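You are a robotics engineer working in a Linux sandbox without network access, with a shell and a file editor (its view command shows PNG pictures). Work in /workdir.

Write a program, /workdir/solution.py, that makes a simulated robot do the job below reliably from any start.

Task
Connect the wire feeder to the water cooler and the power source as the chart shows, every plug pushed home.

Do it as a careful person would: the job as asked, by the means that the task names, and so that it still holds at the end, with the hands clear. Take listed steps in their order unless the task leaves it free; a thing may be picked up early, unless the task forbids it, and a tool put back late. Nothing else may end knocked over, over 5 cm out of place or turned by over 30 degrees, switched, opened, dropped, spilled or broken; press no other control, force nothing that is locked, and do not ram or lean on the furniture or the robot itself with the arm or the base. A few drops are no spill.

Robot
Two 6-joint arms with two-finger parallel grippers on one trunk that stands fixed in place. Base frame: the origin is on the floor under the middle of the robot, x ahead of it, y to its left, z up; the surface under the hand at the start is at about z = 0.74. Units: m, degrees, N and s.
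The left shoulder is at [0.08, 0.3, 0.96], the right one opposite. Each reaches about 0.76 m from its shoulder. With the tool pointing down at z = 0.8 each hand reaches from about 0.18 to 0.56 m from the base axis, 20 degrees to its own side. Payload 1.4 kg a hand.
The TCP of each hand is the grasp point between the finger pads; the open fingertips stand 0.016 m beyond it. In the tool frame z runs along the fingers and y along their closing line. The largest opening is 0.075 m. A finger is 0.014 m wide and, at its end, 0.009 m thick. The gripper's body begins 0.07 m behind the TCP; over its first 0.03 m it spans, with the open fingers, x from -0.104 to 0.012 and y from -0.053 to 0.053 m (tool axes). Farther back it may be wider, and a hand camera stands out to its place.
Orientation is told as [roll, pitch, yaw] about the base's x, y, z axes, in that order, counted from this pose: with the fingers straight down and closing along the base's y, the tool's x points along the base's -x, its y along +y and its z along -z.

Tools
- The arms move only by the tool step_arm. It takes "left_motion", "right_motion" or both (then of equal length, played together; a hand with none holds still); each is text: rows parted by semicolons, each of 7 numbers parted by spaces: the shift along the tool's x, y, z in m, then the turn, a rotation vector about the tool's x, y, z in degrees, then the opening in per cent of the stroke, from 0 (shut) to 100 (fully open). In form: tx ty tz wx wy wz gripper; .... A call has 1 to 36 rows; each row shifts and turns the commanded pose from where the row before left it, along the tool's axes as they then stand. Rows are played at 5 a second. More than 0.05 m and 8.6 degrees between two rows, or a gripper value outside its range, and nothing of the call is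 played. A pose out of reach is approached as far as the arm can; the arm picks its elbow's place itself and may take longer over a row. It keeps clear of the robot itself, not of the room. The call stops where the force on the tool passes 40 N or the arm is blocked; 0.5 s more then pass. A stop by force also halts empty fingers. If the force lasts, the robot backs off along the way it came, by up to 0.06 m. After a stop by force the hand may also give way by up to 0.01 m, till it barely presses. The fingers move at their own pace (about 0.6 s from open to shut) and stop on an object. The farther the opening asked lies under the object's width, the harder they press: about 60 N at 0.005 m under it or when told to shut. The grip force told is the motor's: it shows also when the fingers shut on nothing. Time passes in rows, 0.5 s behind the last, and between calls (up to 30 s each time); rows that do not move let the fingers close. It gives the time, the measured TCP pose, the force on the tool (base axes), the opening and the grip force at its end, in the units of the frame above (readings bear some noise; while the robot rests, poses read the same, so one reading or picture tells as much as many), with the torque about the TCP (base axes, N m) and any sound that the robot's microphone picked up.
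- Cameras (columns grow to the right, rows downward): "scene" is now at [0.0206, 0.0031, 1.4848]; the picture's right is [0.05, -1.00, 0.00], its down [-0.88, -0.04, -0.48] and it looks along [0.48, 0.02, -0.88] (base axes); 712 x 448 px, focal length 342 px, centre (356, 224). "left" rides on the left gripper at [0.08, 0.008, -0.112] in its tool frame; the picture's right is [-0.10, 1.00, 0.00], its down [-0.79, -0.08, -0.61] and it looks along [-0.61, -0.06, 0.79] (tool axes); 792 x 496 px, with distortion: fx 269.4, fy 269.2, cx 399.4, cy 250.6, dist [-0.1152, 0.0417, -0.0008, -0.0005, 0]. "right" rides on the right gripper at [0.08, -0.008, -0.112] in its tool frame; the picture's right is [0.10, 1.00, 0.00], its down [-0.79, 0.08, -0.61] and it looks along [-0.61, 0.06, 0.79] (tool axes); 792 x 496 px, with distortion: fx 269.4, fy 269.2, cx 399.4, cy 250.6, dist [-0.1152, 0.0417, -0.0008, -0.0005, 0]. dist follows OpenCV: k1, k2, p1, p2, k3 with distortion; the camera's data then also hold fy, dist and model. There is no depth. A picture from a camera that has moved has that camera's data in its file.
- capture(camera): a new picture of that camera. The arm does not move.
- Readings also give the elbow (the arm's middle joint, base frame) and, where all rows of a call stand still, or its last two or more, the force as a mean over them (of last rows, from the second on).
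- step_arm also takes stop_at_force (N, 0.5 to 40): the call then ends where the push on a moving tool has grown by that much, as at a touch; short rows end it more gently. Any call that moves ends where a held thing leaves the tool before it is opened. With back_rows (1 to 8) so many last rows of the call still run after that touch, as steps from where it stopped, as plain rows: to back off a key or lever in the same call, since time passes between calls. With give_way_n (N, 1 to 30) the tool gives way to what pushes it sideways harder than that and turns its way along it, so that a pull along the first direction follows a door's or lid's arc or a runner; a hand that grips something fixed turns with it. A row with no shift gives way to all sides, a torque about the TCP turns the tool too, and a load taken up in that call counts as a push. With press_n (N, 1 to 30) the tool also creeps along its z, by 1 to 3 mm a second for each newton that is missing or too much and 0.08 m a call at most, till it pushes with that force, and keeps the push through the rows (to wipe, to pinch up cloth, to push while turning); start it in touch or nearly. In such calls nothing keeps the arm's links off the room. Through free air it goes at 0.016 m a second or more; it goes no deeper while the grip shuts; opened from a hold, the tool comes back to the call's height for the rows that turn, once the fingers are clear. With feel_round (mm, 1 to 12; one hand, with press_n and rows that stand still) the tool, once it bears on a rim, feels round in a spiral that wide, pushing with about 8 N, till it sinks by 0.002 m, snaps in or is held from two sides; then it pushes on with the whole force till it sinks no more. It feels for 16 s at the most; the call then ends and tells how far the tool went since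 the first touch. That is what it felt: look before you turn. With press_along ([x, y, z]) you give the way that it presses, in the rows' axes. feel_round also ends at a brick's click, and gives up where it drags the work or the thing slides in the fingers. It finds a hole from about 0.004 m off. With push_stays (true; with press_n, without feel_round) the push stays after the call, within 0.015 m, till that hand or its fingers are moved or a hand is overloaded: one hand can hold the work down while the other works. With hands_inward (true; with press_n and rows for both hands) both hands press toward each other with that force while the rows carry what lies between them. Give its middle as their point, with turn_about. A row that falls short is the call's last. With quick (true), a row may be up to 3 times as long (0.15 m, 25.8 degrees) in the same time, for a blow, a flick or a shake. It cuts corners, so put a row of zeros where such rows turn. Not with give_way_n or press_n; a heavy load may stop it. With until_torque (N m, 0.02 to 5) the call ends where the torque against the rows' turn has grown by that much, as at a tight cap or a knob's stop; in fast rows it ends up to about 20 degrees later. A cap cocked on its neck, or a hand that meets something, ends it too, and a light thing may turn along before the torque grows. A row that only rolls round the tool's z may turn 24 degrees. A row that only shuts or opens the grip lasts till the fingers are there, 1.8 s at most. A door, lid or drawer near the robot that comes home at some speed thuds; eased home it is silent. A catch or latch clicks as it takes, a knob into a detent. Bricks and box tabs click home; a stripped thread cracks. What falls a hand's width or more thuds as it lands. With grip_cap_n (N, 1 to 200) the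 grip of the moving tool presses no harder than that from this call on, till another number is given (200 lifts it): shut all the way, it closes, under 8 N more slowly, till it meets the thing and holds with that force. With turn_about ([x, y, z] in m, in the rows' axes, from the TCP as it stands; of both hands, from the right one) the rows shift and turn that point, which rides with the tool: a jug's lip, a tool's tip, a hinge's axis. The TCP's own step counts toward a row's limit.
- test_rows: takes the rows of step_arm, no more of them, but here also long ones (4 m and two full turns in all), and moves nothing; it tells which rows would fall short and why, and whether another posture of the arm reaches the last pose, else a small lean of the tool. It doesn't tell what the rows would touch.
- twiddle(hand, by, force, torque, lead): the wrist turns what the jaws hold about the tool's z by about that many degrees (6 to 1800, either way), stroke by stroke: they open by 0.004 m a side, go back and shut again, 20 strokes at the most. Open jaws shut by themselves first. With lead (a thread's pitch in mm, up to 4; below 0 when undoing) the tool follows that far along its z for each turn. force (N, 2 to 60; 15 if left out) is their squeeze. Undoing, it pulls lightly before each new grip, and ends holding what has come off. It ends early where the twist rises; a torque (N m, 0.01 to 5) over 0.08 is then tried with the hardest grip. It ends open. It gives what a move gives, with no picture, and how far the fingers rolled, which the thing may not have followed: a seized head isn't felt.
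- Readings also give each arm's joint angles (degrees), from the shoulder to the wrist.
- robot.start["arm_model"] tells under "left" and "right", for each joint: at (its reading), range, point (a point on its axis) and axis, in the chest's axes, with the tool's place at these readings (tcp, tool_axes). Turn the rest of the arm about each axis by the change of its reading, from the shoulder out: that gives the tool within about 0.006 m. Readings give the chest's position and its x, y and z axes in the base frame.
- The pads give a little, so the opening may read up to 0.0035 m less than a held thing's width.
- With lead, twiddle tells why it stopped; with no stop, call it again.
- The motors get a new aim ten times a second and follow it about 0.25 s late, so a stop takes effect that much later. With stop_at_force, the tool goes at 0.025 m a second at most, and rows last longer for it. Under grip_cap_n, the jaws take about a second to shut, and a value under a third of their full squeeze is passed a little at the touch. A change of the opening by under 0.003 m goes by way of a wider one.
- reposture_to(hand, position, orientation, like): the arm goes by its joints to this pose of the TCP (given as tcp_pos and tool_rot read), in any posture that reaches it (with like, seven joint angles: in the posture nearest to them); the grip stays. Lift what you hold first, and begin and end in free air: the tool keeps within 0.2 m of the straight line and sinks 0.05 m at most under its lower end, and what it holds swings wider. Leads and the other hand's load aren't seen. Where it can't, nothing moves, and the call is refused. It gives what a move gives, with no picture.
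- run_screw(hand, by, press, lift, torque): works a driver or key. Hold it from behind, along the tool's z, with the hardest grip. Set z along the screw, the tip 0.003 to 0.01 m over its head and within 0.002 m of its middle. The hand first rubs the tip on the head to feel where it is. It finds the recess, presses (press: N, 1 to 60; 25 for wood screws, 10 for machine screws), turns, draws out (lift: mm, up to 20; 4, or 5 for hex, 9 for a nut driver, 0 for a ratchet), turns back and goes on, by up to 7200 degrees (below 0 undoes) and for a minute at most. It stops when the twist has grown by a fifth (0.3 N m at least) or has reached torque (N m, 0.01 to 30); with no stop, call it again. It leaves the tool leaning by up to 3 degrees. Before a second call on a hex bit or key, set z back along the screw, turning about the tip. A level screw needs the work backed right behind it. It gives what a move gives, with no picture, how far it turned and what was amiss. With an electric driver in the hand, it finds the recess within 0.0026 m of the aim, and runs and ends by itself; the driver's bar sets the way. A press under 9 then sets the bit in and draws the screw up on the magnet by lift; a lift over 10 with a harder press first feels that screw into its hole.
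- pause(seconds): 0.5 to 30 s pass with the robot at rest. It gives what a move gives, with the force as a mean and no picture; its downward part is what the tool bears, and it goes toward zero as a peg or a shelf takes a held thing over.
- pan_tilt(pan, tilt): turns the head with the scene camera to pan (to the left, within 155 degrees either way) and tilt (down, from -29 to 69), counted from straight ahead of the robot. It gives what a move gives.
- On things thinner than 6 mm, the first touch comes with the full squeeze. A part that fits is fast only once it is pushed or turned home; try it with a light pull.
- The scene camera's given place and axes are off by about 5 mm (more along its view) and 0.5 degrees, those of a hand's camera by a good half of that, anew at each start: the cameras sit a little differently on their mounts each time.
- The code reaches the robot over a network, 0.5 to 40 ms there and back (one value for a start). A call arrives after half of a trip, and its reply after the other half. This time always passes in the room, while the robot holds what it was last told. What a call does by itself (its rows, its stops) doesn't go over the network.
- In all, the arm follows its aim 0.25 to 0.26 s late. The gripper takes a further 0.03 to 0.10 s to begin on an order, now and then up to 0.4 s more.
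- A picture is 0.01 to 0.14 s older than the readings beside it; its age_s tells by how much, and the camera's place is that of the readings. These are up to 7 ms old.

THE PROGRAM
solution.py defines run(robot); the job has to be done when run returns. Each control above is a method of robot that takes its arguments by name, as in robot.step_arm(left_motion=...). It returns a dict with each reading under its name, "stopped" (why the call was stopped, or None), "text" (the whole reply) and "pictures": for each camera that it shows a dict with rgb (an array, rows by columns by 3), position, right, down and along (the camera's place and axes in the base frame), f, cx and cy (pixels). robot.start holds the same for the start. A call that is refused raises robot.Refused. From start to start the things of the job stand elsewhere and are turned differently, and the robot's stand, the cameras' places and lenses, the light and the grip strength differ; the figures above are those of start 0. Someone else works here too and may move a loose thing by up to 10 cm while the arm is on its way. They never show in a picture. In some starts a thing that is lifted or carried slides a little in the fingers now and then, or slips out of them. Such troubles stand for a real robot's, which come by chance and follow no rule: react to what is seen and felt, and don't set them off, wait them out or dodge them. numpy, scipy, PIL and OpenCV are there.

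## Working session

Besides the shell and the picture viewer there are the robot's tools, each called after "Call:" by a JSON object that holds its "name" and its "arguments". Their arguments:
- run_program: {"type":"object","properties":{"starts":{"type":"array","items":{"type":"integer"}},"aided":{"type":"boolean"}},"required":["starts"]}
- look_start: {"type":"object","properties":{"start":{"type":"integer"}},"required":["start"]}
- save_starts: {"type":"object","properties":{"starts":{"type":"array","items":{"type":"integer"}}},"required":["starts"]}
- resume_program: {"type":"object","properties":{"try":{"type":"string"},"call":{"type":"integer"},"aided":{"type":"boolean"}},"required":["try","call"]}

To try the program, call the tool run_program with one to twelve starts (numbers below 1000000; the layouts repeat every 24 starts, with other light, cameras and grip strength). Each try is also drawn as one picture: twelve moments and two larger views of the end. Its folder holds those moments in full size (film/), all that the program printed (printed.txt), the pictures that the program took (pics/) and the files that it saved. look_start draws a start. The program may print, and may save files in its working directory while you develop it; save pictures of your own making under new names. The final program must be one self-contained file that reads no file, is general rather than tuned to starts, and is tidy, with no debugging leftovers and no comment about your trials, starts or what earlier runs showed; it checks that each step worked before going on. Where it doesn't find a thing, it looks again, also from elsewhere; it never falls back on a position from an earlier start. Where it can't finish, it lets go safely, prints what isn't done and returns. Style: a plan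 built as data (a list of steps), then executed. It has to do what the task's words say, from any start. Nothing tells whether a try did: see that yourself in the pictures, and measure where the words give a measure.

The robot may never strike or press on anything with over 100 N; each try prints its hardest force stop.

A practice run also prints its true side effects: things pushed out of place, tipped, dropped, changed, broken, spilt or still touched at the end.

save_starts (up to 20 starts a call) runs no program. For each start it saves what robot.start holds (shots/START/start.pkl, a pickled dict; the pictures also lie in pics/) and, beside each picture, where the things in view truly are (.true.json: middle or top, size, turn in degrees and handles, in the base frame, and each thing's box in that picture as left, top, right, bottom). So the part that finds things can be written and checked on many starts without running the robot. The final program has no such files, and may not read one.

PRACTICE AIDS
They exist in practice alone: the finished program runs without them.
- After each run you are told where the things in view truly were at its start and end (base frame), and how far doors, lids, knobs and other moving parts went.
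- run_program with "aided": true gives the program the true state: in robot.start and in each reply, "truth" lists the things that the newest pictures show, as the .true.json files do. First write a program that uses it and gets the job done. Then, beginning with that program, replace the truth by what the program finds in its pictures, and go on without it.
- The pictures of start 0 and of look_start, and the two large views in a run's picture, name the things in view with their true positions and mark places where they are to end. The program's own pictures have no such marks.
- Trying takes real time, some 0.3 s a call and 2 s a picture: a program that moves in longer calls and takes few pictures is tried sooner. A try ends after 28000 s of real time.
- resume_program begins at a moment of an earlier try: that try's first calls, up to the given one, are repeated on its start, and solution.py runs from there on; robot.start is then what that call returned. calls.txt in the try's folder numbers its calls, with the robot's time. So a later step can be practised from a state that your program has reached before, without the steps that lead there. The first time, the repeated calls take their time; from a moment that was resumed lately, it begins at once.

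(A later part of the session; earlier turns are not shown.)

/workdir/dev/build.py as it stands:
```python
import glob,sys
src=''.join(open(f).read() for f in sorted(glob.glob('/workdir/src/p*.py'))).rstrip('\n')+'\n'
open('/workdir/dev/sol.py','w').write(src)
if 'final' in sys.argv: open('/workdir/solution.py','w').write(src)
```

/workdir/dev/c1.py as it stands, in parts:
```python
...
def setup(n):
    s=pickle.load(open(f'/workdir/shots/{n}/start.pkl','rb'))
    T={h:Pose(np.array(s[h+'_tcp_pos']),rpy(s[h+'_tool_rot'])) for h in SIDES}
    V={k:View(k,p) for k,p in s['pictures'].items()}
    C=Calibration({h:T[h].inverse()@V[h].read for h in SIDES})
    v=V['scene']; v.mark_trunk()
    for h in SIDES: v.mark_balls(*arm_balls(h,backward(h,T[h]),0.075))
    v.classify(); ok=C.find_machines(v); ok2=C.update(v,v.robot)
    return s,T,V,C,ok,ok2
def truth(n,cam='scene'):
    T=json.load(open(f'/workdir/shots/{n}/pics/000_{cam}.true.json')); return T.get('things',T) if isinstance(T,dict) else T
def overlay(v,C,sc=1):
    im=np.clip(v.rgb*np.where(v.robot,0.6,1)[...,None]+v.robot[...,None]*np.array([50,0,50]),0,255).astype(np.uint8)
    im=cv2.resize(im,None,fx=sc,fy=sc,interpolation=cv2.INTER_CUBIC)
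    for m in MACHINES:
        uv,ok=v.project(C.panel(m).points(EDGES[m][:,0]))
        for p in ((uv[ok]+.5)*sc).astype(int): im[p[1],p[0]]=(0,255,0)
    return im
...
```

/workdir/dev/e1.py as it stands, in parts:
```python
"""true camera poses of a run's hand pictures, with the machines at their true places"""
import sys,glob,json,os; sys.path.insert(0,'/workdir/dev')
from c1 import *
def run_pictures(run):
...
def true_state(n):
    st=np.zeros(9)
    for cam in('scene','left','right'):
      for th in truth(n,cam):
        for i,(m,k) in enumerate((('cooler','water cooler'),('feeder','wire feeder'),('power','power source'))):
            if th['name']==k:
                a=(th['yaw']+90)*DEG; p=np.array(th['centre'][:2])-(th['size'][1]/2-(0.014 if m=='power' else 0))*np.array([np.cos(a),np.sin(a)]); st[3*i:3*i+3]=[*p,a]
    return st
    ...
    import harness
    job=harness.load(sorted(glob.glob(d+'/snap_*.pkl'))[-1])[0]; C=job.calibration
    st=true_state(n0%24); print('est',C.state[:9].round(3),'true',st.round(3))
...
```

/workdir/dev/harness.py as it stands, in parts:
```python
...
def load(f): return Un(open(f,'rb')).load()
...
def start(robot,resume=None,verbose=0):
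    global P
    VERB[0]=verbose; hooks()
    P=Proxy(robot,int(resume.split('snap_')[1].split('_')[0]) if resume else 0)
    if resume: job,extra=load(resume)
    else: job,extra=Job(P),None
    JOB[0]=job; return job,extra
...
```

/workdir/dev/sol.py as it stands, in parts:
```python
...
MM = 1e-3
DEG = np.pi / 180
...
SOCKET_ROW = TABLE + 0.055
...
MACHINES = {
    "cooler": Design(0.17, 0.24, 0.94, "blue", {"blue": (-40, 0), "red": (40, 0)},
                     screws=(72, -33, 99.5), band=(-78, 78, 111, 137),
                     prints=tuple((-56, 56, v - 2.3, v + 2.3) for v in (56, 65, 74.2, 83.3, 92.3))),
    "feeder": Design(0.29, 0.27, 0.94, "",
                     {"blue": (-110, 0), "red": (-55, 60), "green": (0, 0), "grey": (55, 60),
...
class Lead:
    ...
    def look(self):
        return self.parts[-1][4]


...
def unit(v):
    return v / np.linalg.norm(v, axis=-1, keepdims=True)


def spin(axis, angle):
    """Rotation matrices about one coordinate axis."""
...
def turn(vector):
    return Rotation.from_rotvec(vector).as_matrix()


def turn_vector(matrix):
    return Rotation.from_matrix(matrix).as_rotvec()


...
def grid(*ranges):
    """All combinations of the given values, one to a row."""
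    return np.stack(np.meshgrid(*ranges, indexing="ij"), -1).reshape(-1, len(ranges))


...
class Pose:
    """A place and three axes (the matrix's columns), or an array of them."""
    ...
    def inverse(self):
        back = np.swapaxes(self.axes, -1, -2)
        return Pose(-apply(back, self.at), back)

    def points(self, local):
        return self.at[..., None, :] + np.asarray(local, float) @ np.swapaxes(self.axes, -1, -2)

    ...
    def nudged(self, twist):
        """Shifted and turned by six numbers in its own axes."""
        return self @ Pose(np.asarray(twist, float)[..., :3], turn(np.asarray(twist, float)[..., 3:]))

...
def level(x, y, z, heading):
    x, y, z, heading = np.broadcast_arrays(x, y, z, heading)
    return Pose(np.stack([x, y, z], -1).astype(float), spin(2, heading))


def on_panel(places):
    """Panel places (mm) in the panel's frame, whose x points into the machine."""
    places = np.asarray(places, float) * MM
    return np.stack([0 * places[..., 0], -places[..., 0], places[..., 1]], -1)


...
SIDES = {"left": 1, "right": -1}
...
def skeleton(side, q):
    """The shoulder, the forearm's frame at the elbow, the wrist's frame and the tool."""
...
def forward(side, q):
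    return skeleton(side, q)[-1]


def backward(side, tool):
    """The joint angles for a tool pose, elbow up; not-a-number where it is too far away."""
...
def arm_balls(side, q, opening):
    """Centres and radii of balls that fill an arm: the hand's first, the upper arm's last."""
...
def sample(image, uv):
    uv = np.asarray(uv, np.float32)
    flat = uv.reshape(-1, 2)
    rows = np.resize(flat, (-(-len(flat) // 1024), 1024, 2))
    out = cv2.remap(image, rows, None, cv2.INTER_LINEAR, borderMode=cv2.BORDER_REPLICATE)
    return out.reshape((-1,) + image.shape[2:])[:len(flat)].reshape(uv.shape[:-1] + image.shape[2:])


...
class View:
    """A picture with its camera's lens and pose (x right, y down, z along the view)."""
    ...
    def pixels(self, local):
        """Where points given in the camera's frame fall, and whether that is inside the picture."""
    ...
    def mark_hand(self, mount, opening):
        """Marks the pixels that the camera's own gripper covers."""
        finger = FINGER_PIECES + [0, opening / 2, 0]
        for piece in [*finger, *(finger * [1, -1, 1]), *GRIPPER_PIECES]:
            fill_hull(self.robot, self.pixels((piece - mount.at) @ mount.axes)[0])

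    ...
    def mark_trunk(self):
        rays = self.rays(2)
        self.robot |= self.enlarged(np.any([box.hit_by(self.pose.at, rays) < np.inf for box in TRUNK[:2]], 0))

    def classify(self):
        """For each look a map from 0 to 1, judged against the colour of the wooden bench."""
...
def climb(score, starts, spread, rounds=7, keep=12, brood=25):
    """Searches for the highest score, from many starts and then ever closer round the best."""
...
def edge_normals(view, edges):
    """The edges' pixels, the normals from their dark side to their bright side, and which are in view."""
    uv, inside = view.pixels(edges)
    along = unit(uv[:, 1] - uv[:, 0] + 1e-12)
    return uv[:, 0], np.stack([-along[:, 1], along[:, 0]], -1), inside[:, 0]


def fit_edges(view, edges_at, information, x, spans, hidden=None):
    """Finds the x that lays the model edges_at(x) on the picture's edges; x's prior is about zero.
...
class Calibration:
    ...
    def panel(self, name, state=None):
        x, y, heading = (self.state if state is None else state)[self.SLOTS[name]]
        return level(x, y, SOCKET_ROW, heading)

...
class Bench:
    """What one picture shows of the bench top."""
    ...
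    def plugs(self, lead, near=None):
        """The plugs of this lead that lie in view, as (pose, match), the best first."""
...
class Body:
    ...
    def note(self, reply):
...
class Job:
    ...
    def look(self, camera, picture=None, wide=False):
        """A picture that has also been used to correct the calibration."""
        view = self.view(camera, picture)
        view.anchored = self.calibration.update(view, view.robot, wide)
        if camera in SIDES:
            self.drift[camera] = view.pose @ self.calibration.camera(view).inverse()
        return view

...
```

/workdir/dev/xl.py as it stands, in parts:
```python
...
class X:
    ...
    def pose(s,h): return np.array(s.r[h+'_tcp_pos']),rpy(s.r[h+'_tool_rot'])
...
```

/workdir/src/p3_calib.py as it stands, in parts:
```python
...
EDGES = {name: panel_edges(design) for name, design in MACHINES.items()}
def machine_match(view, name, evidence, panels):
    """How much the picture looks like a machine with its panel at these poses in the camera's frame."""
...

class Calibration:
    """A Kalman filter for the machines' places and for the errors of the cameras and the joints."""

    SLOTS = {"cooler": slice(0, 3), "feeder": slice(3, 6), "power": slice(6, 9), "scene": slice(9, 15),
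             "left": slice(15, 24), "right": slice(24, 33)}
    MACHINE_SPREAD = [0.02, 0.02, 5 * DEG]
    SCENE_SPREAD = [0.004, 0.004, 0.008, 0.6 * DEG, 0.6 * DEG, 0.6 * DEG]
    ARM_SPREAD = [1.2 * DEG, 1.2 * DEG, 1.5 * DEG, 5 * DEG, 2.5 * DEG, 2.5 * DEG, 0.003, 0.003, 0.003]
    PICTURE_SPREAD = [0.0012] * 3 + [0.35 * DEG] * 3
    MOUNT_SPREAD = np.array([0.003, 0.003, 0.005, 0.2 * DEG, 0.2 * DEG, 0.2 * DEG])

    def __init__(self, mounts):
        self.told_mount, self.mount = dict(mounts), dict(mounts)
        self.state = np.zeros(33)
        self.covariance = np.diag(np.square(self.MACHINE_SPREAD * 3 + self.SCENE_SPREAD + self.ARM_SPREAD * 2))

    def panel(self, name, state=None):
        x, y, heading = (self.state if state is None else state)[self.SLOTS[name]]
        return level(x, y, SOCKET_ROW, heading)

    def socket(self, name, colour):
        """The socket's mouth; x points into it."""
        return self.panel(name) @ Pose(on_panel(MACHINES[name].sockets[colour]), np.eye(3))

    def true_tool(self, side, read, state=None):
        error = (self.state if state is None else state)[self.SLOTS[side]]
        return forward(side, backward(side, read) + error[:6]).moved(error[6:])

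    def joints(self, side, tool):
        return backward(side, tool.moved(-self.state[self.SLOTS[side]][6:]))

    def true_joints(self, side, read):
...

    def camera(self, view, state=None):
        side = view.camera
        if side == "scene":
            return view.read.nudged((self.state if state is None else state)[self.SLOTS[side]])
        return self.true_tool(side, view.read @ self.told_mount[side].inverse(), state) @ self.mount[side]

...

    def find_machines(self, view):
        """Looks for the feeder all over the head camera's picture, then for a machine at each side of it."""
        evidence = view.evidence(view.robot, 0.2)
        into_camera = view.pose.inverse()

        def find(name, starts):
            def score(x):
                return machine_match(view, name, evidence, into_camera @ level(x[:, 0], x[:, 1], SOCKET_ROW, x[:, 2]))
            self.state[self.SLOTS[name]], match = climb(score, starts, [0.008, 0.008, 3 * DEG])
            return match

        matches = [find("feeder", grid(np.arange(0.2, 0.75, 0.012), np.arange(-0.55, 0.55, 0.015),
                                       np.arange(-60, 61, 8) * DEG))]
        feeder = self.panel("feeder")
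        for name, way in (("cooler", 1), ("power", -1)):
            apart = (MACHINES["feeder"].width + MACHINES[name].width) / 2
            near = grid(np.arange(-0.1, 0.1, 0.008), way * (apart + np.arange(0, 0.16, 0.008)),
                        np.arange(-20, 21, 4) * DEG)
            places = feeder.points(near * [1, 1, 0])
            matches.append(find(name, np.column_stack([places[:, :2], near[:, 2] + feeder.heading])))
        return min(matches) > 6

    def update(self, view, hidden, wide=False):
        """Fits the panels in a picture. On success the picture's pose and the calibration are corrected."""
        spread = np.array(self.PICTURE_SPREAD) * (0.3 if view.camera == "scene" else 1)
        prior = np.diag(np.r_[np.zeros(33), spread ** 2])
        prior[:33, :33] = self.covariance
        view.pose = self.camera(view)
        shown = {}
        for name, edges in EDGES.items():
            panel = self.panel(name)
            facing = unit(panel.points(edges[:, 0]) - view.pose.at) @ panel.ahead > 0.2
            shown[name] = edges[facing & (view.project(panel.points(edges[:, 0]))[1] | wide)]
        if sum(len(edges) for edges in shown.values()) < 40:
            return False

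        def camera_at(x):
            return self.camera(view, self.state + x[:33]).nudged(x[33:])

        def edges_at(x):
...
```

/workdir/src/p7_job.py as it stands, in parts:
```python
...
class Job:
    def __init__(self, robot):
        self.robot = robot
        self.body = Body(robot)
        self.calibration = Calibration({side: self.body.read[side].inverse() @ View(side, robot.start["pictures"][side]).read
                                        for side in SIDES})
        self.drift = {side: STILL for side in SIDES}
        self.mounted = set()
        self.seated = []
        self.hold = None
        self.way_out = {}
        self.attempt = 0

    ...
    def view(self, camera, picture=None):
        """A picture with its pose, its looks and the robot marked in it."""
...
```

```bash
cd /workdir; cat > dev/e5.py <<'E'
"""bundle adjustment of the panel model"""
import sys,glob; sys.path.insert(0,'/workdir/dev')
from e1 import *; import harness
np.set_printoptions(precision=2,suppress=True,linewidth=200)
# classes of edge points
cls={}
for m,d in MACHINES.items():
    c=[]
    for k in d.sockets: c+=[('ring',k)]*24
    for i in range(4): c+=[('screw',i)]*8
    E=EDGES[m]; 
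    for e in E[len(c):]:
        u,v=-e[0,1]/MM,e[0,2]/MM; a,b,cc,_=d.band
        c.append(('band',0) if abs(v-cc)<0.1 else ('bottom',0) if abs(v+39)<0.1 else ('side',0) if min(abs(u-a),abs(u-b))<0.1 else ('print',0))
    cls[m]=c
names=[]
def idx(n):
    if n not in names: names.append(n)
    return names.index(n)
B={}
for m,d in MACHINES.items():
    rows=[]
    for e,(k,s) in zip(EDGES[m][:,0],cls[m]):
        r=[]
        if k=='ring':
            r+=[('ring depth',[1,0,0]),('ring r '+('hose' if s in('red','green','blue') else s),unit(e-on_panel(d.sockets[s])))]
        if k=='screw': r+=[(m+' screw across',[0,np.sign(e[1]),0]),(m+' screw '+('low' if e[2]<0 else 'high'),[0,0,1]),('screw depth',[1,0,0])]
        if k=='band': r+=[(m+' band',[0,0,1])]
        if k=='bottom': r+=[(m+' bottom',[0,0,1])]
        if k=='side': r+=[(m+' side',[0,np.sign(e[1]),0])]
        if k=='print': r+=[(m+' print v',[0,0,1]),(m+' print u',[0,-1,0])]
        rows.append([(idx(n),v) for n,v in r])
    B[m]=rows
G=len(names)
for m in B:
    A=np.zeros((len(B[m]),3,G))
    for i,r in enumerate(B[m]):
        for j,v in r: A[i,:,j]=v
    B[m]=A
H=np.eye(G)*0.05; g=np.zeros(G); stats={}
for run in ('014_start1','014_start2','014_start3','014_start4'):
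    d,pics=run_pictures(run); pics={p[0]:p for p in pics}; C=harness.load(sorted(glob.glob(d+'/snap_*.pkl'))[-1])[0].calibration
    Hm=np.zeros((G+9,G+9)); gm=np.zeros(G+9)
    for f in sorted(glob.glob(d+'/snap_*look.pkl')):
        n=int(f.split('snap_')[1][:3]); job,(cam,pose)=harness.load(f)
        if n==0 or cam=='scene': continue
        v=View(cam,pics[n][2]); v.pose=pose; v.mark_trunk(); v.mark_hand(C.mount[cam],0.075)
        def edges_at(x,y=np.zeros(G+9)):
            back=pose.nudged(x).inverse(); st=C.state.copy(); st[:9]+=y[G:]*1e-3
            return np.vstack([(back@C.panel(m,st)).points(EDGES[m]+(B[m]@y[:G])[:,None]*MM) for m in MACHINES])
        x,_,ma,vis=fit_edges(v,edges_at,np.diag([1e4]*3+[3e3]*3),np.zeros(6),(6,4,3,2,2),v.robot)
        if ma<60: continue
        uv,normal,usable=edge_normals(v,edges_at(x)); usable&=sample(v.robot,uv)==0
        off=np.arange(-3,3.01,0.5); pr=sample(v.shade,uv[:,None]+normal[:,None]*off[:,None]); rise=pr[:,2:]-pr[:,:-2]; off=off[2:-2]
        pk=np.argmax(rise[:,1:-1],1); a,t,b=(rise[np.arange(len(uv)),pk+k] for k in range(3)); ok=usable&(t>0.05)&(t>=a)&(t>=b)
        sh=off[pk]+0.25*(a-b)/np.minimum(a-2*t+b,-1e-6)
        f0=lambda x_,y_:((v.pixels(edges_at(x_,y_)[:,0])[0]-uv)*normal).sum(1)[ok]
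        Jx=np.stack([f0(x+1e-5*e,np.zeros(G+9))/1e-5 for e in np.eye(6)],1); Jy=np.stack([f0(x,1e-2*e)/1e-2 for e in np.eye(G+9)],1)
        w=1/(1+(sh[ok]/1.0)**2); Jx*=w[:,None]; Jy*=w[:,None]; r=sh[ok]*w
        P=lambda a:a-Jx@np.linalg.lstsq(Jx,a,rcond=None)[0]
        Hm+=P(Jy).T@P(Jy); gm+=P(Jy).T@P(r)
    Hm[G:,G:]+=np.eye(9)*0.01; K=Hm[:G,G:]@np.linalg.inv(Hm[G:,G:]); Hr=Hm[:G,:G]-K@Hm[G:,:G]; gr=gm[:G]-K@gm[G:]
    stats[run]=np.linalg.solve(Hr+np.eye(G)*0.05,gr); H+=Hr; g+=gr
y=np.linalg.solve(H,g)
for i,n in enumerate(names): print(f'{n:22s}{y[i]:6.2f}',np.array([s[i] for s in stats.values()]))
E
python3 dev/e5.py
```

```text
ring depth             -0.18 [-0.28 -0.1  -0.02 -0.25]
ring r hose             0.01 [ 0.04 -0.04  0.02  0.01]
cooler screw across    -0.28 [-0.27 -0.36 -0.29 -0.18]
cooler screw low       -0.10 [-0.14 -0.03 -0.05 -0.14]
screw depth            -0.13 [-0.23 -0.07  0.01 -0.2 ]
cooler screw high      -0.07 [-0.13 -0.08 -0.03 -0.04]
cooler print v         -0.33 [-0.38 -0.28 -0.32 -0.33]
cooler print u         -0.30 [-0.44 -0.17 -0.38 -0.37]
cooler band             0.26 [0.27 0.32 0.33 0.18]
cooler side            -0.13 [-0.14 -0.21 -0.16 -0.01]
cooler bottom          -0.46 [-0.6  -0.34 -0.34 -0.52]
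ring r grey             0.04 [ 0.04 -0.05  0.1   0.03]
ring r black            0.00 [ 0.04 -0.1   0.01 -0.  ]
feeder screw across     0.04 [ 0.11  0.04 -0.02  0.05]
feeder screw low       -0.07 [-0.13  0.02  0.   -0.15]
feeder screw high       0.10 [0.14 0.09 0.02 0.17]
feeder band             0.69 [0.83 0.56 0.67 0.7 ]
power screw across      0.16 [0.23 0.1  0.09 0.19]
power screw low        -0.21 [-0.24  0.09 -0.21 -0.24]
power screw high        0.27 [ 0.21 -0.04  0.45  0.27]
power print v           0.06 [ 0.1  -0.13  0.08  0.07]
power print u           0.50 [0.87 0.05 0.39 0.81]
power band              0.00 [ 0.12 -0.21 -0.07 -0.  ]
power side              0.32 [0.39 0.46 0.2  0.37]
power bottom           -0.56 [-0.62  2.41 -0.46 -0.63]
```

```bash
cd /workdir; cat > dev/e6.py <<'E'
import sys,glob,pickle; sys.path.insert(0,'/workdir/dev')
from e4 import *
def lever(h,q):
    def hz(q):
        s,e,w,t=skeleton(h,q); return np.stack([e.at[...,2],w.at[...,2],t.points([(-0.03,0,-0.11)])[...,0,2]],-1)
    return np.stack([-(hz(q+1e-5*e)-hz(q))/1e-5 for e in np.eye(6)],1)  # n,6,3
L=[lever(h,q) for _,h,q,T in D]
def run(gl):
    ng=sum(n for _,n in gl)
    def un(x):
        p={};i=0
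        for k,n in gl: p[k]=x[i:i+n]; i+=n
        return p
    def res(x,full=False):
        p=un(x); out=[]
        for i,(_,h,q,T) in enumerate(D):
            y=x[ng+9*i:ng+9*i+9]; tau=L[i]@[0.7,0.7,1]
            dq=y[:6]+np.r_[0,p.get('sag',np.zeros(5))]*tau
            t=forward(h,q+dq*DEG)@Pose(p.get('tt',np.zeros(3))*MM,turn(p.get('tr',np.zeros(3))*DEG)); S=np.array([0.06,0.3*SIDES[h],0.96]); Rb=turn(np.r_[0,p.get('br',[0]),0]*DEG)
            m=Pose(S+(t.at-S)@Rb.T+y[6:]*MM,Rb@t.axes)
            out.append(np.c_[(m.at-T.at)*1e3,turn_vector(m.axes@np.swapaxes(T.axes,1,2))/DEG*4])
        return out if full else np.r_[np.vstack(out).ravel(),0.05*x]
    r=least_squares(res,np.zeros(ng+9*len(D)),loss='soft_l1',f_scale=2); e=np.vstack(res(r.x,True))
    print(un(r.x),'rms',np.sqrt((e**2).mean(0)),round(r.cost)); return r.x[ng:].reshape(-1,9)
run([]); run([('br',1)]); print(run([('sag',5)])); print(run([('sag',5),('br',1)])); run([('sag',5),('tr',3),('tt',3)]); run([('sag',5),('br',1),('tr',3),('tt',3)])
E
python3 dev/e6.py
```

```text
{} rms [1.2 1.2 1.5 1.6 1.4 0.9] 468
{'br': array([-1.1])} rms [1.  1.1 1.1 0.8 1.1 0.8] 274
{'sag': array([ 1.4,  1.9,  1.8, -9.1, -2.9])} rms [0.9 1.  1.3 1.3 1.1 1. ] 346
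[[  0.1  -1.   -0.1  -3.5   2.1  -1.6 -11.3  -7.4   1.4]
 [ -0.7  -1.6   0.5  -7.4  -0.8   2.2 -19.8  -0.3   2.6]
 [  0.5  -0.9  -0.5   1.1   2.3   1.8   4.5  -0.9  -1.4]
 [ -0.1  -1.7   0.9  -2.8   0.3   6.8  -0.    5.7   0.3]
 [  0.   -0.8  -0.3  -0.6   1.2   3.4  -0.7  -0.6   0.4]
 [ -0.3  -1.4   0.2   0.3   0.2   4.2   6.    1.5  -2.1]
 [  0.4  -1.2   0.2  -0.8   0.2   1.    1.6   2.9   1. ]
 [ -0.1  -1.5   0.    3.   -0.8  -4.7  13.3  -1.   -4.4]]
{'sag': array([ 0.5,  1.6,  2.1,  5.5, -1.2]), 'br': array([-1.1])} rms [0.9 0.9 1.1 0.7 0.9 0.8] 225
[[  0.    0.4  -0.2  -3.4   1.8  -1.5 -12.1  -7.    0.9]
 [ -0.6  -0.1   0.5  -7.4  -0.6   2.2 -20.5  -0.3   2.1]
 [  0.4   0.4  -0.7   1.3   1.8   2.    4.   -0.5  -2.4]
 [ -0.1  -0.2   0.8  -2.8   0.5   6.7  -1.    5.4  -0.1]
 [  0.    0.6  -0.4  -0.5   1.    3.5  -1.6  -0.1  -0.4]
 [ -0.2  -0.1   0.    0.5   0.5   4.2   5.3   1.5  -3.3]
 [  0.3   0.3   0.1  -0.8  -0.2   1.1   0.5   3.2   0.3]
 [ -0.    0.1   0.    3.   -0.5  -4.8  12.5  -1.1  -4.5]]
{'sag': array([ 1.2,  2. ,  2.6, -1.8, -2.1]), 'tr': array([ 0.1, -0.3, -1.4]), 'tt': array([-0. , -0.8,  0.5])} rms [0.9 1.  1.4 1.4 1.  0.9] 327
{'sag': array([ 0.4,  1.7,  2.6,  9. , -3. ]), 'br': array([-1.1]), 'tr': array([ 0.2, -0.1, -1.4]), 'tt': array([-0.2, -0.7,  0.7])} rms [0.9 0.9 1.1 0.7 0.8 0.8] 211
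```

```bash
cd /workdir; cat > dev/e7.py <<'E'
"""triangulate lying plugs from hand pictures"""
import sys,glob; sys.path.insert(0,'/workdir/dev')
from e1 import *; import harness
np.set_printoptions(precision=1,suppress=True,linewidth=200)
for run in sys.argv[1:]:
    d,pics=run_pictures(run); pics={p[0]:p for p in pics}; n0=int(d.split('start')[1]); C=harness.load(sorted(glob.glob(d+'/snap_*.pkl'))[-1])[0].calibration
    R=pickle.load(open(f'dev/e3_{run}.pkl','rb')); st=true_state(n0); off=st[:2]-C.state[:2]
    for i in (0,3,6): C.state[i:i+2]+=off
    TP=[t for t in truth(n0) if t['name'].endswith('plug') and t['name'][:3] in('red','blu','gre') and 'grey' not in t['name']]; obs={i:[] for i in range(len(TP))}
    for n,cam,q,read,tool in R:
        if n==0: continue
        v=View(cam,pics[n][2]); v.pose=tool@C.mount[cam]; v.mark_trunk(); v.mark_hand(C.mount[cam],0.075); v.classify(); Bn=Bench(v,C)
        for col in('red','green','blue'):
            lead=LEADS[col]
            for p,m in Bn.plugs(lead):
                if m<0.5: continue
                c=p.at-p.ahead*0.028
                for i,t in enumerate(TP):
                    if t['name'].startswith(col) and np.linalg.norm(c-t['centre'])<0.025 and np.linalg.norm(c-v.pose.at)<0.35: obs[i].append((v.pose.at,unit(c-v.pose.at)))
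    for i,o in obs.items():
        if len(o)<3: continue
        A=sum(np.eye(3)-np.outer(u,u) for _,u in o); b=sum((np.eye(3)-np.outer(u,u))@a for a,u in o); x=np.linalg.solve(A,b)
        print(run,TP[i]['name'],len(o),'out',round((C.state[3]-x[0])*1e3),'err',(x-TP[i]['centre'])*1e3,'cond',np.sqrt(np.diag(np.linalg.inv(A))))
E
python3 dev/e7.py 014_start1 014_start3 > dev/a.txt & python3 dev/e7.py 014_start2 014_start4 > dev/b.txt; wait; cat dev/a.txt dev/b.txt
```

```text
014_start1 blue plug 5 out 87 err [ 0.  -1.6 -2. ] cond [0.7 0.6 0.7]
014_start1 blue plug 13 out 62 err [ 4.5 -0.1 -0.5] cond [0.4 0.3 0.4]
014_start1 red plug 6 out 150 err [-0.2 -2.  -2.1] cond [0.5 0.6 0.6]
014_start1 red plug 8 out 169 err [4.3 1.7 0.7] cond [0.4 0.5 0.5]
014_start1 green plug 10 out 139 err [ 2.  -1.5 -0.6] cond [0.5 0.4 0.5]
014_start1 green plug 5 out 150 err [ 6.5  0.9 -0.5] cond [0.6 0.6 0.6]
014_start3 blue plug 8 out 151 err [-0.2  0.5 -0.9] cond [0.4 0.5 0.6]
014_start3 blue plug 6 out 16 err [ 0.4  0.2 -0.3] cond [1.5 0.6 1.2]
014_start3 red plug 13 out 44 err [ 0.4 -0.8 -1.5] cond [0.6 0.3 0.5]
014_start3 red plug 5 out 207 err [ 1.5 -0.  -2.5] cond [0.5 0.7 0.6]
014_start3 green plug 3 out 174 err [-1.3 -0.8 -1.9] cond [0.7 1.7 1.6]
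014_start3 green plug 11 out 68 err [ 0.5  0.5 -1.2] cond [0.6 0.3 0.6]
014_start2 blue plug 5 out 14 err [ 0.6  1.5 -0.2] cond [0.8 0.6 0.8]
014_start2 blue plug 7 out 29 err [ 2.2  0.2 -0.6] cond [0.7 0.5 0.6]
014_start2 red plug 9 out 113 err [-0.4  0.2 -0.3] cond [0.5 0.5 0.6]
014_start2 red plug 6 out 163 err [ 1.6  0.8 -1.1] cond [0.5 0.6 0.6]
014_start2 green plug 9 out 118 err [ 1.1 -1.1 -1.2] cond [0.6 0.4 0.7]
014_start4 blue plug 8 out 111 err [ 0.6 -0.2 -0.2] cond [0.5 0.5 0.6]
014_start4 blue plug 8 out 19 err [-0.4 -0.2 -0.1] cond [0.7 0.4 0.6]
014_start4 red plug 8 out 169 err [-0.5 -0.5 -0.9] cond [0.4 0.5 0.6]
014_start4 red plug 10 out 98 err [-1.   0.6 -0.7] cond [0.5 0.4 0.5]
014_start4 green plug 11 out 32 err [ 0.5 -0.  -0.3] cond [1.  0.3 0.8]
014_start4 green plug 3 out 79 err [-1.6  2.  -1.1] cond [1.  0.8 0.9]
```

```bash
cd /workdir; python3 - <<'E'
import re
p='src/p3_calib.py'; s=open(p).read()
old=s[s.index('class Calibration:'):s.index('    def panel(self, name')]
new='''class Calibration:
    """A Kalman filter for the machines' places and for the errors of the cameras and the joints.

    An arm's errors are those of its six joints, and that of its hand's place in the first posture.
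    """

    SLOTS = {"cooler": slice(0, 3), "feeder": slice(3, 6), "power": slice(6, 9), "scene": slice(9, 15),
             "left": slice(15, 24), "right": slice(24, 33)}
    MACHINE_SPREAD = [0.02, 0.02, 5 * DEG]
    SCENE_SPREAD = [0.004, 0.004, 0.008, 0.6 * DEG, 0.6 * DEG, 0.6 * DEG]
    ARM_SAG = [0, 0.5 * DEG, 0.7 * DEG, 0, 0, 0, 0.001, 0, -0.002]
    ARM_SPREAD = [0.5 * DEG, 0.5 * DEG, 0.6 * DEG, 3 * DEG, 2 * DEG, 3.5 * DEG, 0.003, 0.003, 0.003]
    ARM_TILT = spin(1, -0.9 * DEG)
    PICTURE_SPREAD = [0.0012] * 3 + [0.35 * DEG] * 3
    MOUNT_SPREAD = np.array([0.003, 0.003, 0.005, 0.2 * DEG, 0.2 * DEG, 0.2 * DEG])

    def __init__(self, first_tools, mounts):
        self.first_tool = dict(first_tools)
        self.first_joints = {side: backward(side, tool) for side, tool in first_tools.items()}
        self.told_mount, self.mount = dict(mounts), dict(mounts)
        self.state = np.r_[np.zeros(15), self.ARM_SAG * 2]
        self.covariance = np.diag(np.square(self.MACHINE_SPREAD * 3 + self.SCENE_SPREAD + self.ARM_SPREAD * 2))

'''
s=s.replace(old,new)
old=s[s.index('    def true_tool(self'):s.index('    def camera(self')]
new='''    def stand(self, side, state=None):
        """The frame in which an arm's model holds."""
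        error = (self.state if state is None else state)[self.SLOTS[side]]
        hand = forward(side, self.first_joints[side] + error[:6]).at
        return Pose(self.first_tool[side].at + error[6:] - self.ARM_TILT @ hand, self.ARM_TILT)

    def true_joints(self, side, read, state=None):
        return backward(side, read) + (self.state if state is None else state)[self.SLOTS[side]][:6]

    def read_joints(self, side, q):
        return q - self.state[self.SLOTS[side]][:6]

    def tool(self, side, q, state=None):
        return self.stand(side, state) @ forward(side, q)

    def joints(self, side, tool):
        return backward(side, self.stand(side).inverse() @ tool)

    def true_tool(self, side, read, state=None):
        return self.tool(side, self.true_joints(side, read, state), state)

    def read_tool(self, side, tool):
        return forward(side, self.read_joints(side, self.joints(side, tool)))

    def balls(self, side, q, opening):
        centres, radii = arm_balls(side, q, opening)
        return self.stand(side).points(centres), radii

'''
s=s.replace(old,new); open(p,'w').write(s)
p='src/p7_job.py'; s=open(p).read()
s=s.replace('''        self.calibration = Calibration({side: self.body.read[side].inverse() @ View(side, robot.start["pictures"][side]).read
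                                        for side in SIDES})''','''        mounts = {side: self.body.read[side].inverse() @ View(side, robot.start["pictures"][side]).read for side in SIDES}
        self.calibration = Calibration(self.body.read, mounts)''')
open(p,'w').write(s)
p='dev/c1.py'; s=open(p).read(); s=s.replace("C=Calibration({h:","C=Calibration(T,{h:"); open(p,'w').write(s)
E
python3 dev/build.py
cat > dev/e8.py <<'E'
"""replays a run's pictures through the calibration"""
import sys,glob; sys.path.insert(0,'/workdir/dev')
from e1 import *; import sol
np.set_printoptions(precision=1,suppress=True,linewidth=200)
LAST=[]
f0=sol.fit_edges
def fe(*a,**k):
    r=f0(*a,**k); LAST[:]=r[2:]; return r
sol.fit_edges=fe
class R: pass
for run in sys.argv[1:]:
    d,pics=run_pictures(run); n0=int(d.split('start')[1]); r=R(); r.start=pickle.load(open(f'/workdir/shots/{n0}/start.pkl','rb')); job=Job(r); C=job.calibration
    v=job.view('scene',r.start['pictures']['scene']); C.find_machines(v); st=true_state(n0); k=[i for i in (0,3,6) if st[i]][0]; line=''
    for n,cam,p,rd,tr,f in [(0,h,r.start['pictures'][h],r.start,0,0) for h in ('scene','left','right')]+pics:
        job.body.note(rd); v=job.view(cam,p); p0=v.pose; v=job.look(cam,p,wide=(n==0 and cam!='scene'))
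        if cam=='scene': line+=f' [{n}s {int(v.anchored)} {LAST}]'; continue
        M=C.mount[cam].inverse(); e=((v.pose@M).at-(p0@M).at)*1e3
        line+=f' [{n}{cam[0]} {"" if v.anchored else "FAIL "}{LAST[0]}/{LAST[1]} {np.linalg.norm(e):.1f}]'
    print(run,line); print('  frame',(C.state[k:k+3]-st[k:k+3])*[1e3,1e3,1/DEG],*[np.r_[C.state[C.SLOTS[h]][:6]/DEG,C.state[C.SLOTS[h]][6:]*1e3] for h in SIDES])
E
python3 dev/e8.py 014_start1 014_start3 013 > dev/a.txt & python3 dev/e8.py 014_start2 014_start4 > dev/b.txt; wait; cat dev/a.txt dev/b.txt
```

```text
014_start1  [0s 1 [474, 591]] [0l 197/280 1.9] [0r 207/293 1.3] [3s 1 [562, 686]] [5l 343/527 3.3] [8r 322/491 0.7] [11l 143/194 2.8] [13l 133/192 1.6] [15l 244/351 1.2] [17l 233/326 2.6] [19l 302/440 0.3] [21l 322/500 0.8] [23l 259/378 0.7] [25l 140/195 2.3] [27l 126/201 1.1] [29l 225/299 2.8] [31l 138/200 2.1] [33l 226/331 2.4] [35l 250/336 0.8] [38r 185/285 0.8] [40r 377/515 1.5] [42r 397/614 1.0] [44r 251/385 1.2] [46r 215/309 0.7] [48r 175/230 1.3] [50r 341/472 1.9] [52r 167/237 1.0] [54r 228/313 0.8] [56r 190/311 0.6] [58r 304/440 0.5] [60r 401/597 1.5] [62r 192/275 2.3]
  frame [ 0.9 -1.5 -0.3] [ 0.5  0.9  0.5 -3.6  1.7 -1.6  0.3 -0.1 -1.2] [-0.1  0.5  0.9 -7.3 -0.6  2.2  0.6 -0.4 -2.7]
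014_start3  [0s 1 [464, 586]] [0l 180/279 1.3] [0r 262/366 1.2] [3s 1 [551, 686]] [5l 389/556 1.6] [8r 484/623 2.0] [11l 150/232 2.0] [13l 261/321 1.9] [15l 320/434 0.6] [17l 319/494 0.7] [19l 290/386 1.2] [21l 152/197 1.7] [23l 161/201 0.7] [25l 221/285 1.9] [27l 255/326 1.2] [29l 182/224 0.7] [31l 244/359 3.0] [33l 88/129 1.6] [35l 232/337 2.5] [38r 243/317 0.4] [40r 148/190 0.8] [42r 197/241 1.4] [44r 397/527 0.6] [46r 193/278 1.1] [48r 247/325 0.9] [50r 141/180 0.8] [52r 280/396 0.5] [54r 480/632 1.6] [56r 343/516 1.3] [58r 182/259 1.3] [60r 193/236 1.4] [62r 122/168 1.8]
  frame [ 1.   0.8 -0.4] [ 0.2  0.9  0.4 -0.7  0.9  3.4  0.2  1.2 -0.9] [-0.1  0.4  0.6  0.5  0.6  4.2  0.8  0.4 -2. ]
013  [0s 1 [473, 591]] [0l 191/280 2.0] [0r 207/293 1.4] [3s 1 [556, 686]] [5l 349/520 2.7] [8r 317/484 0.9] [10s 1 [551, 687]] [12l 62/140 4.0] [18l 345/486 1.3] [30s 1 [563, 687]] [32r 231/319 3.2] [38r 360/488 1.6] [61s 1 [562, 688]] [63r 78/114 2.6] [70s 1 [558, 687]] [72r 99/133 2.5] [78r 279/417 2.4] [140s 1 [557, 688]] [142r 302/462 1.2] [144s 1 [562, 687]] [146r 289/436 1.4] [152r 275/416 1.5] [263s 1 [547, 689]] [265l 221/318 1.7] [271l 216/311 1.8] [305s 1 [558, 689]] [307l 129/215 2.7] [309s 1 [555, 689]] [311l 127/217 1.8] [313s 1 [561, 689]] [315l 130/211 1.2] [317s 1 [559, 689]] [319l 130/217 0.8] [321s 1 [554, 689]] [323l 127/215 0.7] [325s 1 [561, 689]] [327l 119/199 0.3] [329s 1 [556, 689]] [331l 143/214 1.1] [333s 1 [560, 689]] [335l 135/216 0.8] [337s 1 [559, 689]] [339r 197/255 2.0] [345r 318/509 1.9] [358s 1 [554, 688]] [360r 213/293 2.0] [366r 339/519 1.5] [380s 1 [553, 688]] [382r 231/308 1.2] [388r 314/507 1.9] [401s 1 [551, 687]] [403r 239/308 1.4] [405s 1 [555, 689]] [407r 218/297 1.4] [414s 1 [566, 688]] [416r 218/289 1.4] [421s 1 [563, 688]] [423r 228/308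 0.4] [428s 1 [560, 688]] [430r 234/308 0.7] [436r 316/512 2.1]
  frame [ 1.2 -1.  -0.5] [ 0.7  0.9  0.5 -3.3  1.9 -1.6  0.   2.  -2.3] [-0.3  0.7  1.3 -7.6 -0.8  1.9  1.  -1.5 -3.1]
014_start2  [0s 1 [442, 573]] [0l 193/286 3.0] [0r 281/470 1.2] [3s 1 [445, 692]] [5l 347/546 8.4] [8r 212/516 3.4] [11l 94/176 0.9] [13l 126/247 1.7] [15l 251/314 2.0] [17l 358/502 0.8] [19l 310/530 1.0] [21l 314/382 0.8] [23l 169/213 2.2] [25l 156/194 0.2] [27l 204/267 1.8] [29l 277/335 1.8] [31l 137/177 0.3] [33l 169/213 0.5] [35l FAIL 131/328 0.0] [38r 220/436 0.8] [40r FAIL 88/283 0.0] [42r 312/541 1.6] [44r 148/214 2.9] [46r 178/419 2.1] [48r 243/541 1.3] [50r FAIL 104/322 0.0] [52r FAIL 60/229 0.0] [54r 251/504 0.9] [56r FAIL 111/282 0.0] [58r FAIL 101/324 0.0] [60r FAIL 141/418 0.0] [62r 302/605 1.4]
  frame [ 0.7 -1.3  0.2] [ 0.4  1.1  0.5  0.4  1.8  2.  -1.6 -0.5 -0.1] [ 0.1  0.4  1.2 -3.   0.3  6.9  2.7 -0.1 -2.5]
014_start4  [0s 1 [478, 553]] [0l 176/248 3.4] [0r 152/224 2.6] [3s 1 [556, 673]] [5l 385/539 2.0] [8r 334/481 1.6] [11l 129/184 1.7] [13l 142/194 0.8] [15l 237/312 2.9] [17l 313/436 0.9] [19l 324/494 1.0] [21l 265/375 0.4] [23l 141/194 2.9] [25l 131/187 1.1] [27l 205/271 2.2] [29l 255/351 0.7] [31l 110/164 1.9] [33l 137/196 1.3] [35l 150/211 1.0] [38r 240/341 0.7] [40r 318/438 1.4] [42r 184/271 1.3] [44r 364/491 1.3] [46r 141/208 2.9] [48r 443/618 1.1] [50r 260/384 0.8] [52r 223/302 0.8] [54r 157/229 1.1] [56r 337/509 1.7] [58r 170/241 1.9] [60r 235/306 0.9] [62r 229/318 0.6]
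  frame [ 3.2  0.8 -0.3] [ 0.2  0.8  0.7 -0.7 -0.2  1.1  1.9  1.1  0.1] [-0.1  0.6  0.8  2.8 -0.6 -4.7  1.5  1.7 -1.6]
```

```bash
cd /workdir; cat > dev/e9.py <<'E'
import sys,glob; sys.path.insert(0,'/workdir/dev')
from e1 import *; import harness
run=sys.argv[1]; d,pics=run_pictures(run); pics={p[0]:p for p in pics}; ims=[]
R={r[0]:r for r in pickle.load(open(f'dev/e3_{run}.pkl','rb'))}
for n in map(int,sys.argv[2:]):
    job,(cam,pose)=harness.load(glob.glob(d+f'/snap_{n:03d}_look.pkl')[0]); v=View(cam,pics[n][2]); v.pose=pose
    ims.append(overlay(v,job.calibration,1.25)[::-1,::-1])
Image.fromarray(np.hstack(ims)).save('dev/g.png')
E
python3 dev/e9.py 014_start2 52 46
```

```text
(no output)
```

View /workdir/dev/g.png

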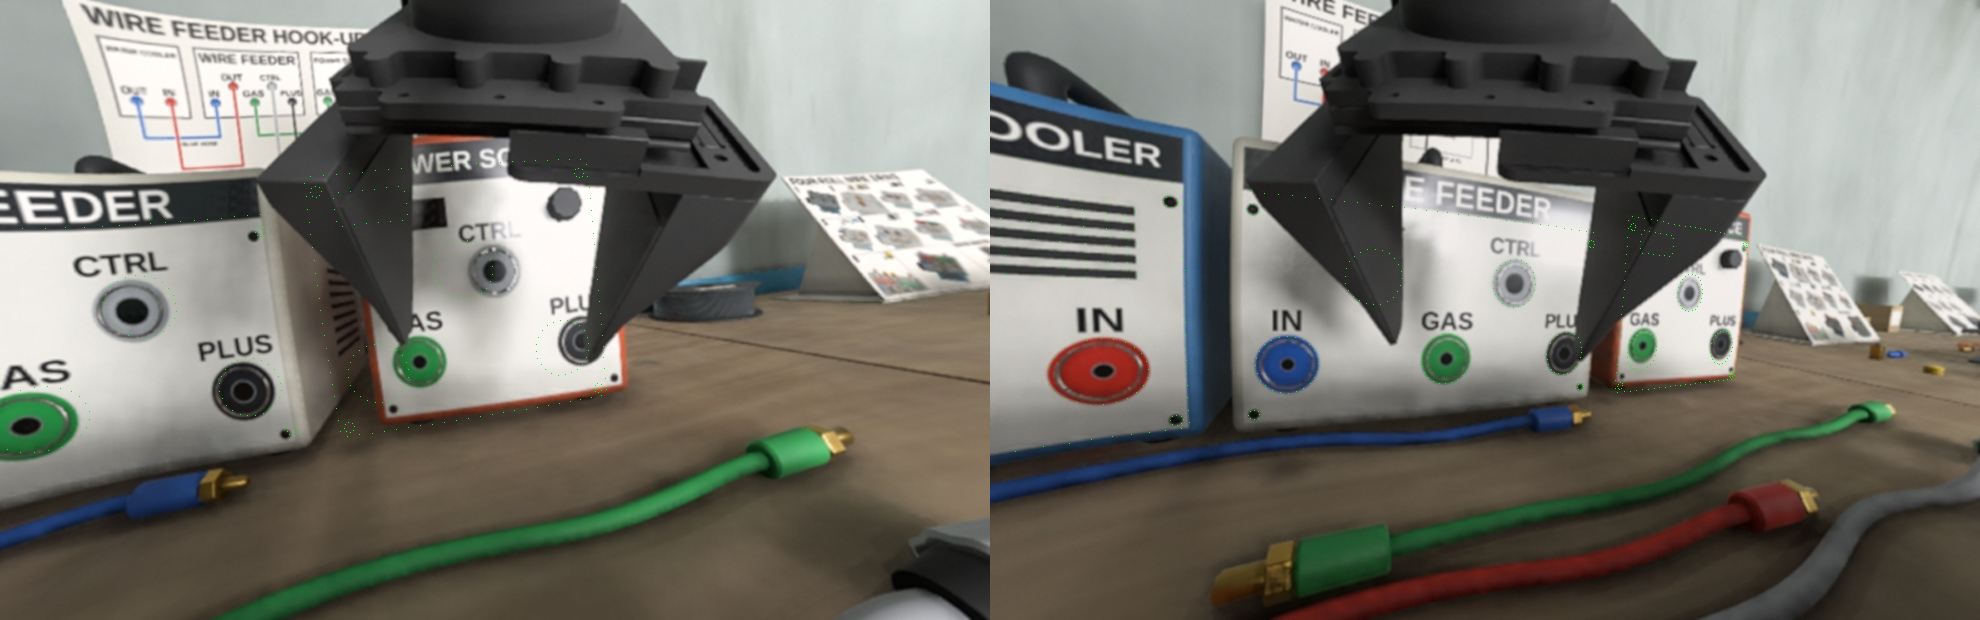

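```bash
cd /workdir; python3 - <<'E'
p='src/p3_calib.py'; s=open(p).read()
old=s[s.index('    def find_machines(self'):s.index('    def update(self')]
new='''    def find_machines(self, view):
        """Looks anew, in the head camera's picture, for each machine that is not where it is thought to be."""
        evidence = view.evidence(view.robot, 0.2)
        into_camera = view.pose.inverse()
        shares = []
        for name, way in (("feeder", 0), ("cooler", 1), ("power", -1)):
            def panel_at(x):
                return into_camera @ level(x[..., 0], x[..., 1], SOCKET_ROW, x[..., 2])

            def score(x):
                return machine_match(view, name, evidence, panel_at(x))

            def fitted(place):
                x, _, matched, _ = fit_edges(view, lambda x: panel_at(place + x).points(EDGES[name]),
                                             np.diag(np.power(self.MACHINE_SPREAD, -2)), np.zeros(3), (4, 3, 2, 2), view.robot)
                return matched / len(EDGES[name]), place + x

            slot = self.SLOTS[name]
            share = fitted(self.state[slot])[0]
            if share < 0.6:
                starts = self.places_beside_feeder(name, way) if way else grid(
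                    np.arange(0.2, 0.75, 0.012), np.arange(-0.55, 0.55, 0.015), np.arange(-60, 61, 8) * DEG)
                best = starts[np.argsort(-score(starts))[:60]]
                guesses = [climb(score, some, [0.008, 0.008, 3 * DEG])[0] for some in (best, *best[::12])]
                better, place = max(map(fitted, guesses), key=lambda fit: fit[0])
                if better > 1.2 * share:
                    share, self.state[slot] = better, place
                    self.covariance[slot], self.covariance[:, slot] = 0, 0
                    self.covariance[slot, slot] = np.diag(np.square(self.MACHINE_SPREAD))
            shares.append(share)
        return shares

    def places_beside_feeder(self, name, way):
        feeder = self.panel("feeder")
        apart = (MACHINES["feeder"].width + MACHINES[name].width) / 2
        near = grid(np.arange(-0.12, 0.12, 0.008), way * (apart + np.arange(0, 0.18, 0.008)), np.arange(-24, 25, 4) * DEG)
        return np.column_stack([feeder.points(near * [1, 1, 0])[:, :2], near[:, 2] + feeder.heading])

'''
s=s.replace(old,new); open(p,'w').write(s)
E
python3 dev/build.py; cat > dev/e10.py <<'E'
import sys; sys.path.insert(0,'/workdir/dev')
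from e1 import *
np.set_printoptions(precision=2,suppress=True,linewidth=200)
class R: pass
for n in map(int,sys.argv[1:]):
    t=time.time(); r=R(); r.start=pickle.load(open(f'/workdir/shots/{n}/start.pkl','rb')); job=Job(r); C=job.calibration; P=r.start['pictures']
    v=job.view('scene',P['scene']); sh=C.find_machines(v); t1=time.time()-t; ok=[C.update(v,v.robot)]
    ok+=[job.look(h,P[h],wide=True).anchored for h in SIDES]; st=true_state(n); k=[i for i in (0,3,6) if st[i]][0]
    print(n,np.array(sh),ok,round(t1,1),((C.state[k:k+3]-st[k:k+3])*[1e3,1e3,1/DEG]).round(1),(C.state[:9]*np.tile([1,1,1/DEG],3)),len(job.mounted))
E
python3 dev/e10.py $(seq 0 11) > dev/a.txt & python3 dev/e10.py $(seq 12 23) > dev/b.txt; wait; cat dev/a.txt dev/b.txt
```

```text
0 [0.91 0.27 0.68] [True, True, True] 2.2 [ 0.8 -0.4 -0.2] [  0.44   0.3   -0.16   0.5    0.05   1.28   0.46  -0.23 -15.89] 2
1 [0.82 0.71 0.45] [True, True, True] 2.5 [-1.  -2.5 -0.4] [ 0.49  0.25 -0.37  0.51 -0.02  0.78  0.49 -0.29  0.26] 2
2 [0.77 0.88 0.18] [True, True, True] 2.7 [-1.3 -3.3 -0.1] [ 0.48  0.13  0.86  0.48 -0.12 -1.19  0.48 -0.41 -7.63] 0
3 [0.78 0.62 0.57] [True, True, True] 2.5 [-0.4 -0.4 -0.4] [  0.49   0.25  -0.38   0.47  -0.01   1.92   0.52  -0.28 -18.95] 2
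4 [0.76 0.8  0.36] [True, True, True] 1.9 [ 1.8  0.5 -0.2] [  0.54   0.2   -0.19   0.54  -0.07   0.76   0.54  -0.35 -11.15] 2
5 [0.76 0.75 0.41] [True, True, True] 2.5 [-1.  -1.8  0.1] [  0.49   0.19  -0.86   0.49  -0.07  -0.28   0.5   -0.33 -16.65] 2
6 [0.85 0.19 0.86] [True, True, True] 2.4 [-4.  -1.8  0.2] [ 0.47  0.34  1.23  0.53  0.08  2.8   0.48 -0.18 -4.84] 2
7 [0.76 0.25 0.5 ] [True, True, True] 2.2 [ 1.2 -1.3 -0.5] [ 0.56  0.3  -3.48  0.54  0.04 -2.73  0.53 -0.25  2.08] 2
8 [0.75 0.35 0.44] [True, True, True] 2.4 [ 2.  -1.7 -0.6] [ 0.54  0.28  3.4   0.52  0.03  0.03  0.57 -0.25 -6.89] 2
9 [0.77 0.7  0.54] [True, True, True] 2.6 [-0.1 -2.9 -0.4] [  0.49   0.25  -0.4    0.49  -0.01   2.79   0.5   -0.29 -13.91] 2
10 [0.75 0.67 0.33] [True, True, True] 2.4 [ 0.1 -1.7  0.2] [ 0.54  0.2   0.24  0.52 -0.07 -0.2   0.55 -0.35 -2.84] 2
11 [0.85 0.79 0.33] [True, True, True] 2.6 [-0.4 -2.6 -0.3] [ 0.54  0.2  -0.34  0.54 -0.07  2.51  0.53 -0.33 -3.37] 1
12 [0.79 0.81 0.89] [True, False, True] 2.5 [ 2.4 -0.2 -0.3] [ 0.28  0.53 45.67  0.45  0.35 44.97  0.65  0.16 37.24] 2
13 [0.72 0.33 0.6 ] [True, True, True] 2.5 [-0.4 -1.5 -0.4] [ 0.53  0.28  1.56  0.54  0.03 -3.9   0.5  -0.25 -5.27] 2
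14 [0.88 0.32 0.57] [True, True, True] 2.4 [1.2 0.1 0.1] [ 0.45  0.29  0.06  0.45  0.03  1.46  0.45 -0.25  2.76] 2
15 [0.84 0.81 0.29] [True, True, True] 2.0 [-2.   0.9 -0.4] [ 0.56  0.19 -1.92  0.53 -0.07 -0.78  0.52 -0.35  2.6 ] 2
16 [0.75 0.9  0.35] [True, True, True] 2.1 [-0.3  1.6 -0. ] [ 0.54  0.19 -0.02  0.53 -0.06  2.22  0.55 -0.33 -1.67] 2
17 [0.76 0.66 0.4 ] [True, True, True] 1.9 [ 0.4  1.2 -0.2] [  0.48   0.23   3.46   0.49  -0.02  -2.6    0.53  -0.29 -15.21] 2
18 [0.81 0.81 0.37] [True, True, True] 1.7 [0.2 0.6 0. ] [ 0.49  0.2   0.04  0.49 -0.06  0.13  0.48 -0.35 -4.88] 2
19 [0.7  0.17 0.7 ] [True, True, True] 1.8 [-1.   0.1  0.1] [ 0.48  0.34  0.42  0.52  0.09  1.34  0.51 -0.19 -0.9 ] 2
20 [0.66 0.63 0.35] [True, True, True] 2.4 [-3.1 -0.9 -0.2] [  0.48   0.18   1.85   0.49  -0.07   0.26   0.49  -0.33 -11.71] 2
21 [0.78 0.76 0.24] [True, True, True] 2.6 [ 0.7  0.9 -0.1] [ 0.52  0.19 -0.13  0.54 -0.06 -1.63  0.55 -0.34  1.2 ] 1
22 [0.8  0.26 0.6 ] [True, True, True] 2.6 [-0.6 -0.1  0.1] [ 0.43  0.3  -0.89  0.47  0.04 -4.83  0.45 -0.24 -4.25] 2
23 [0.78 0.75 0.08] [True, True, True] 2.5 [0.5 0.7 0.1] [  0.54   0.15   0.06   0.55  -0.1   -4.08   0.59  -0.35 -30.11] 0
```

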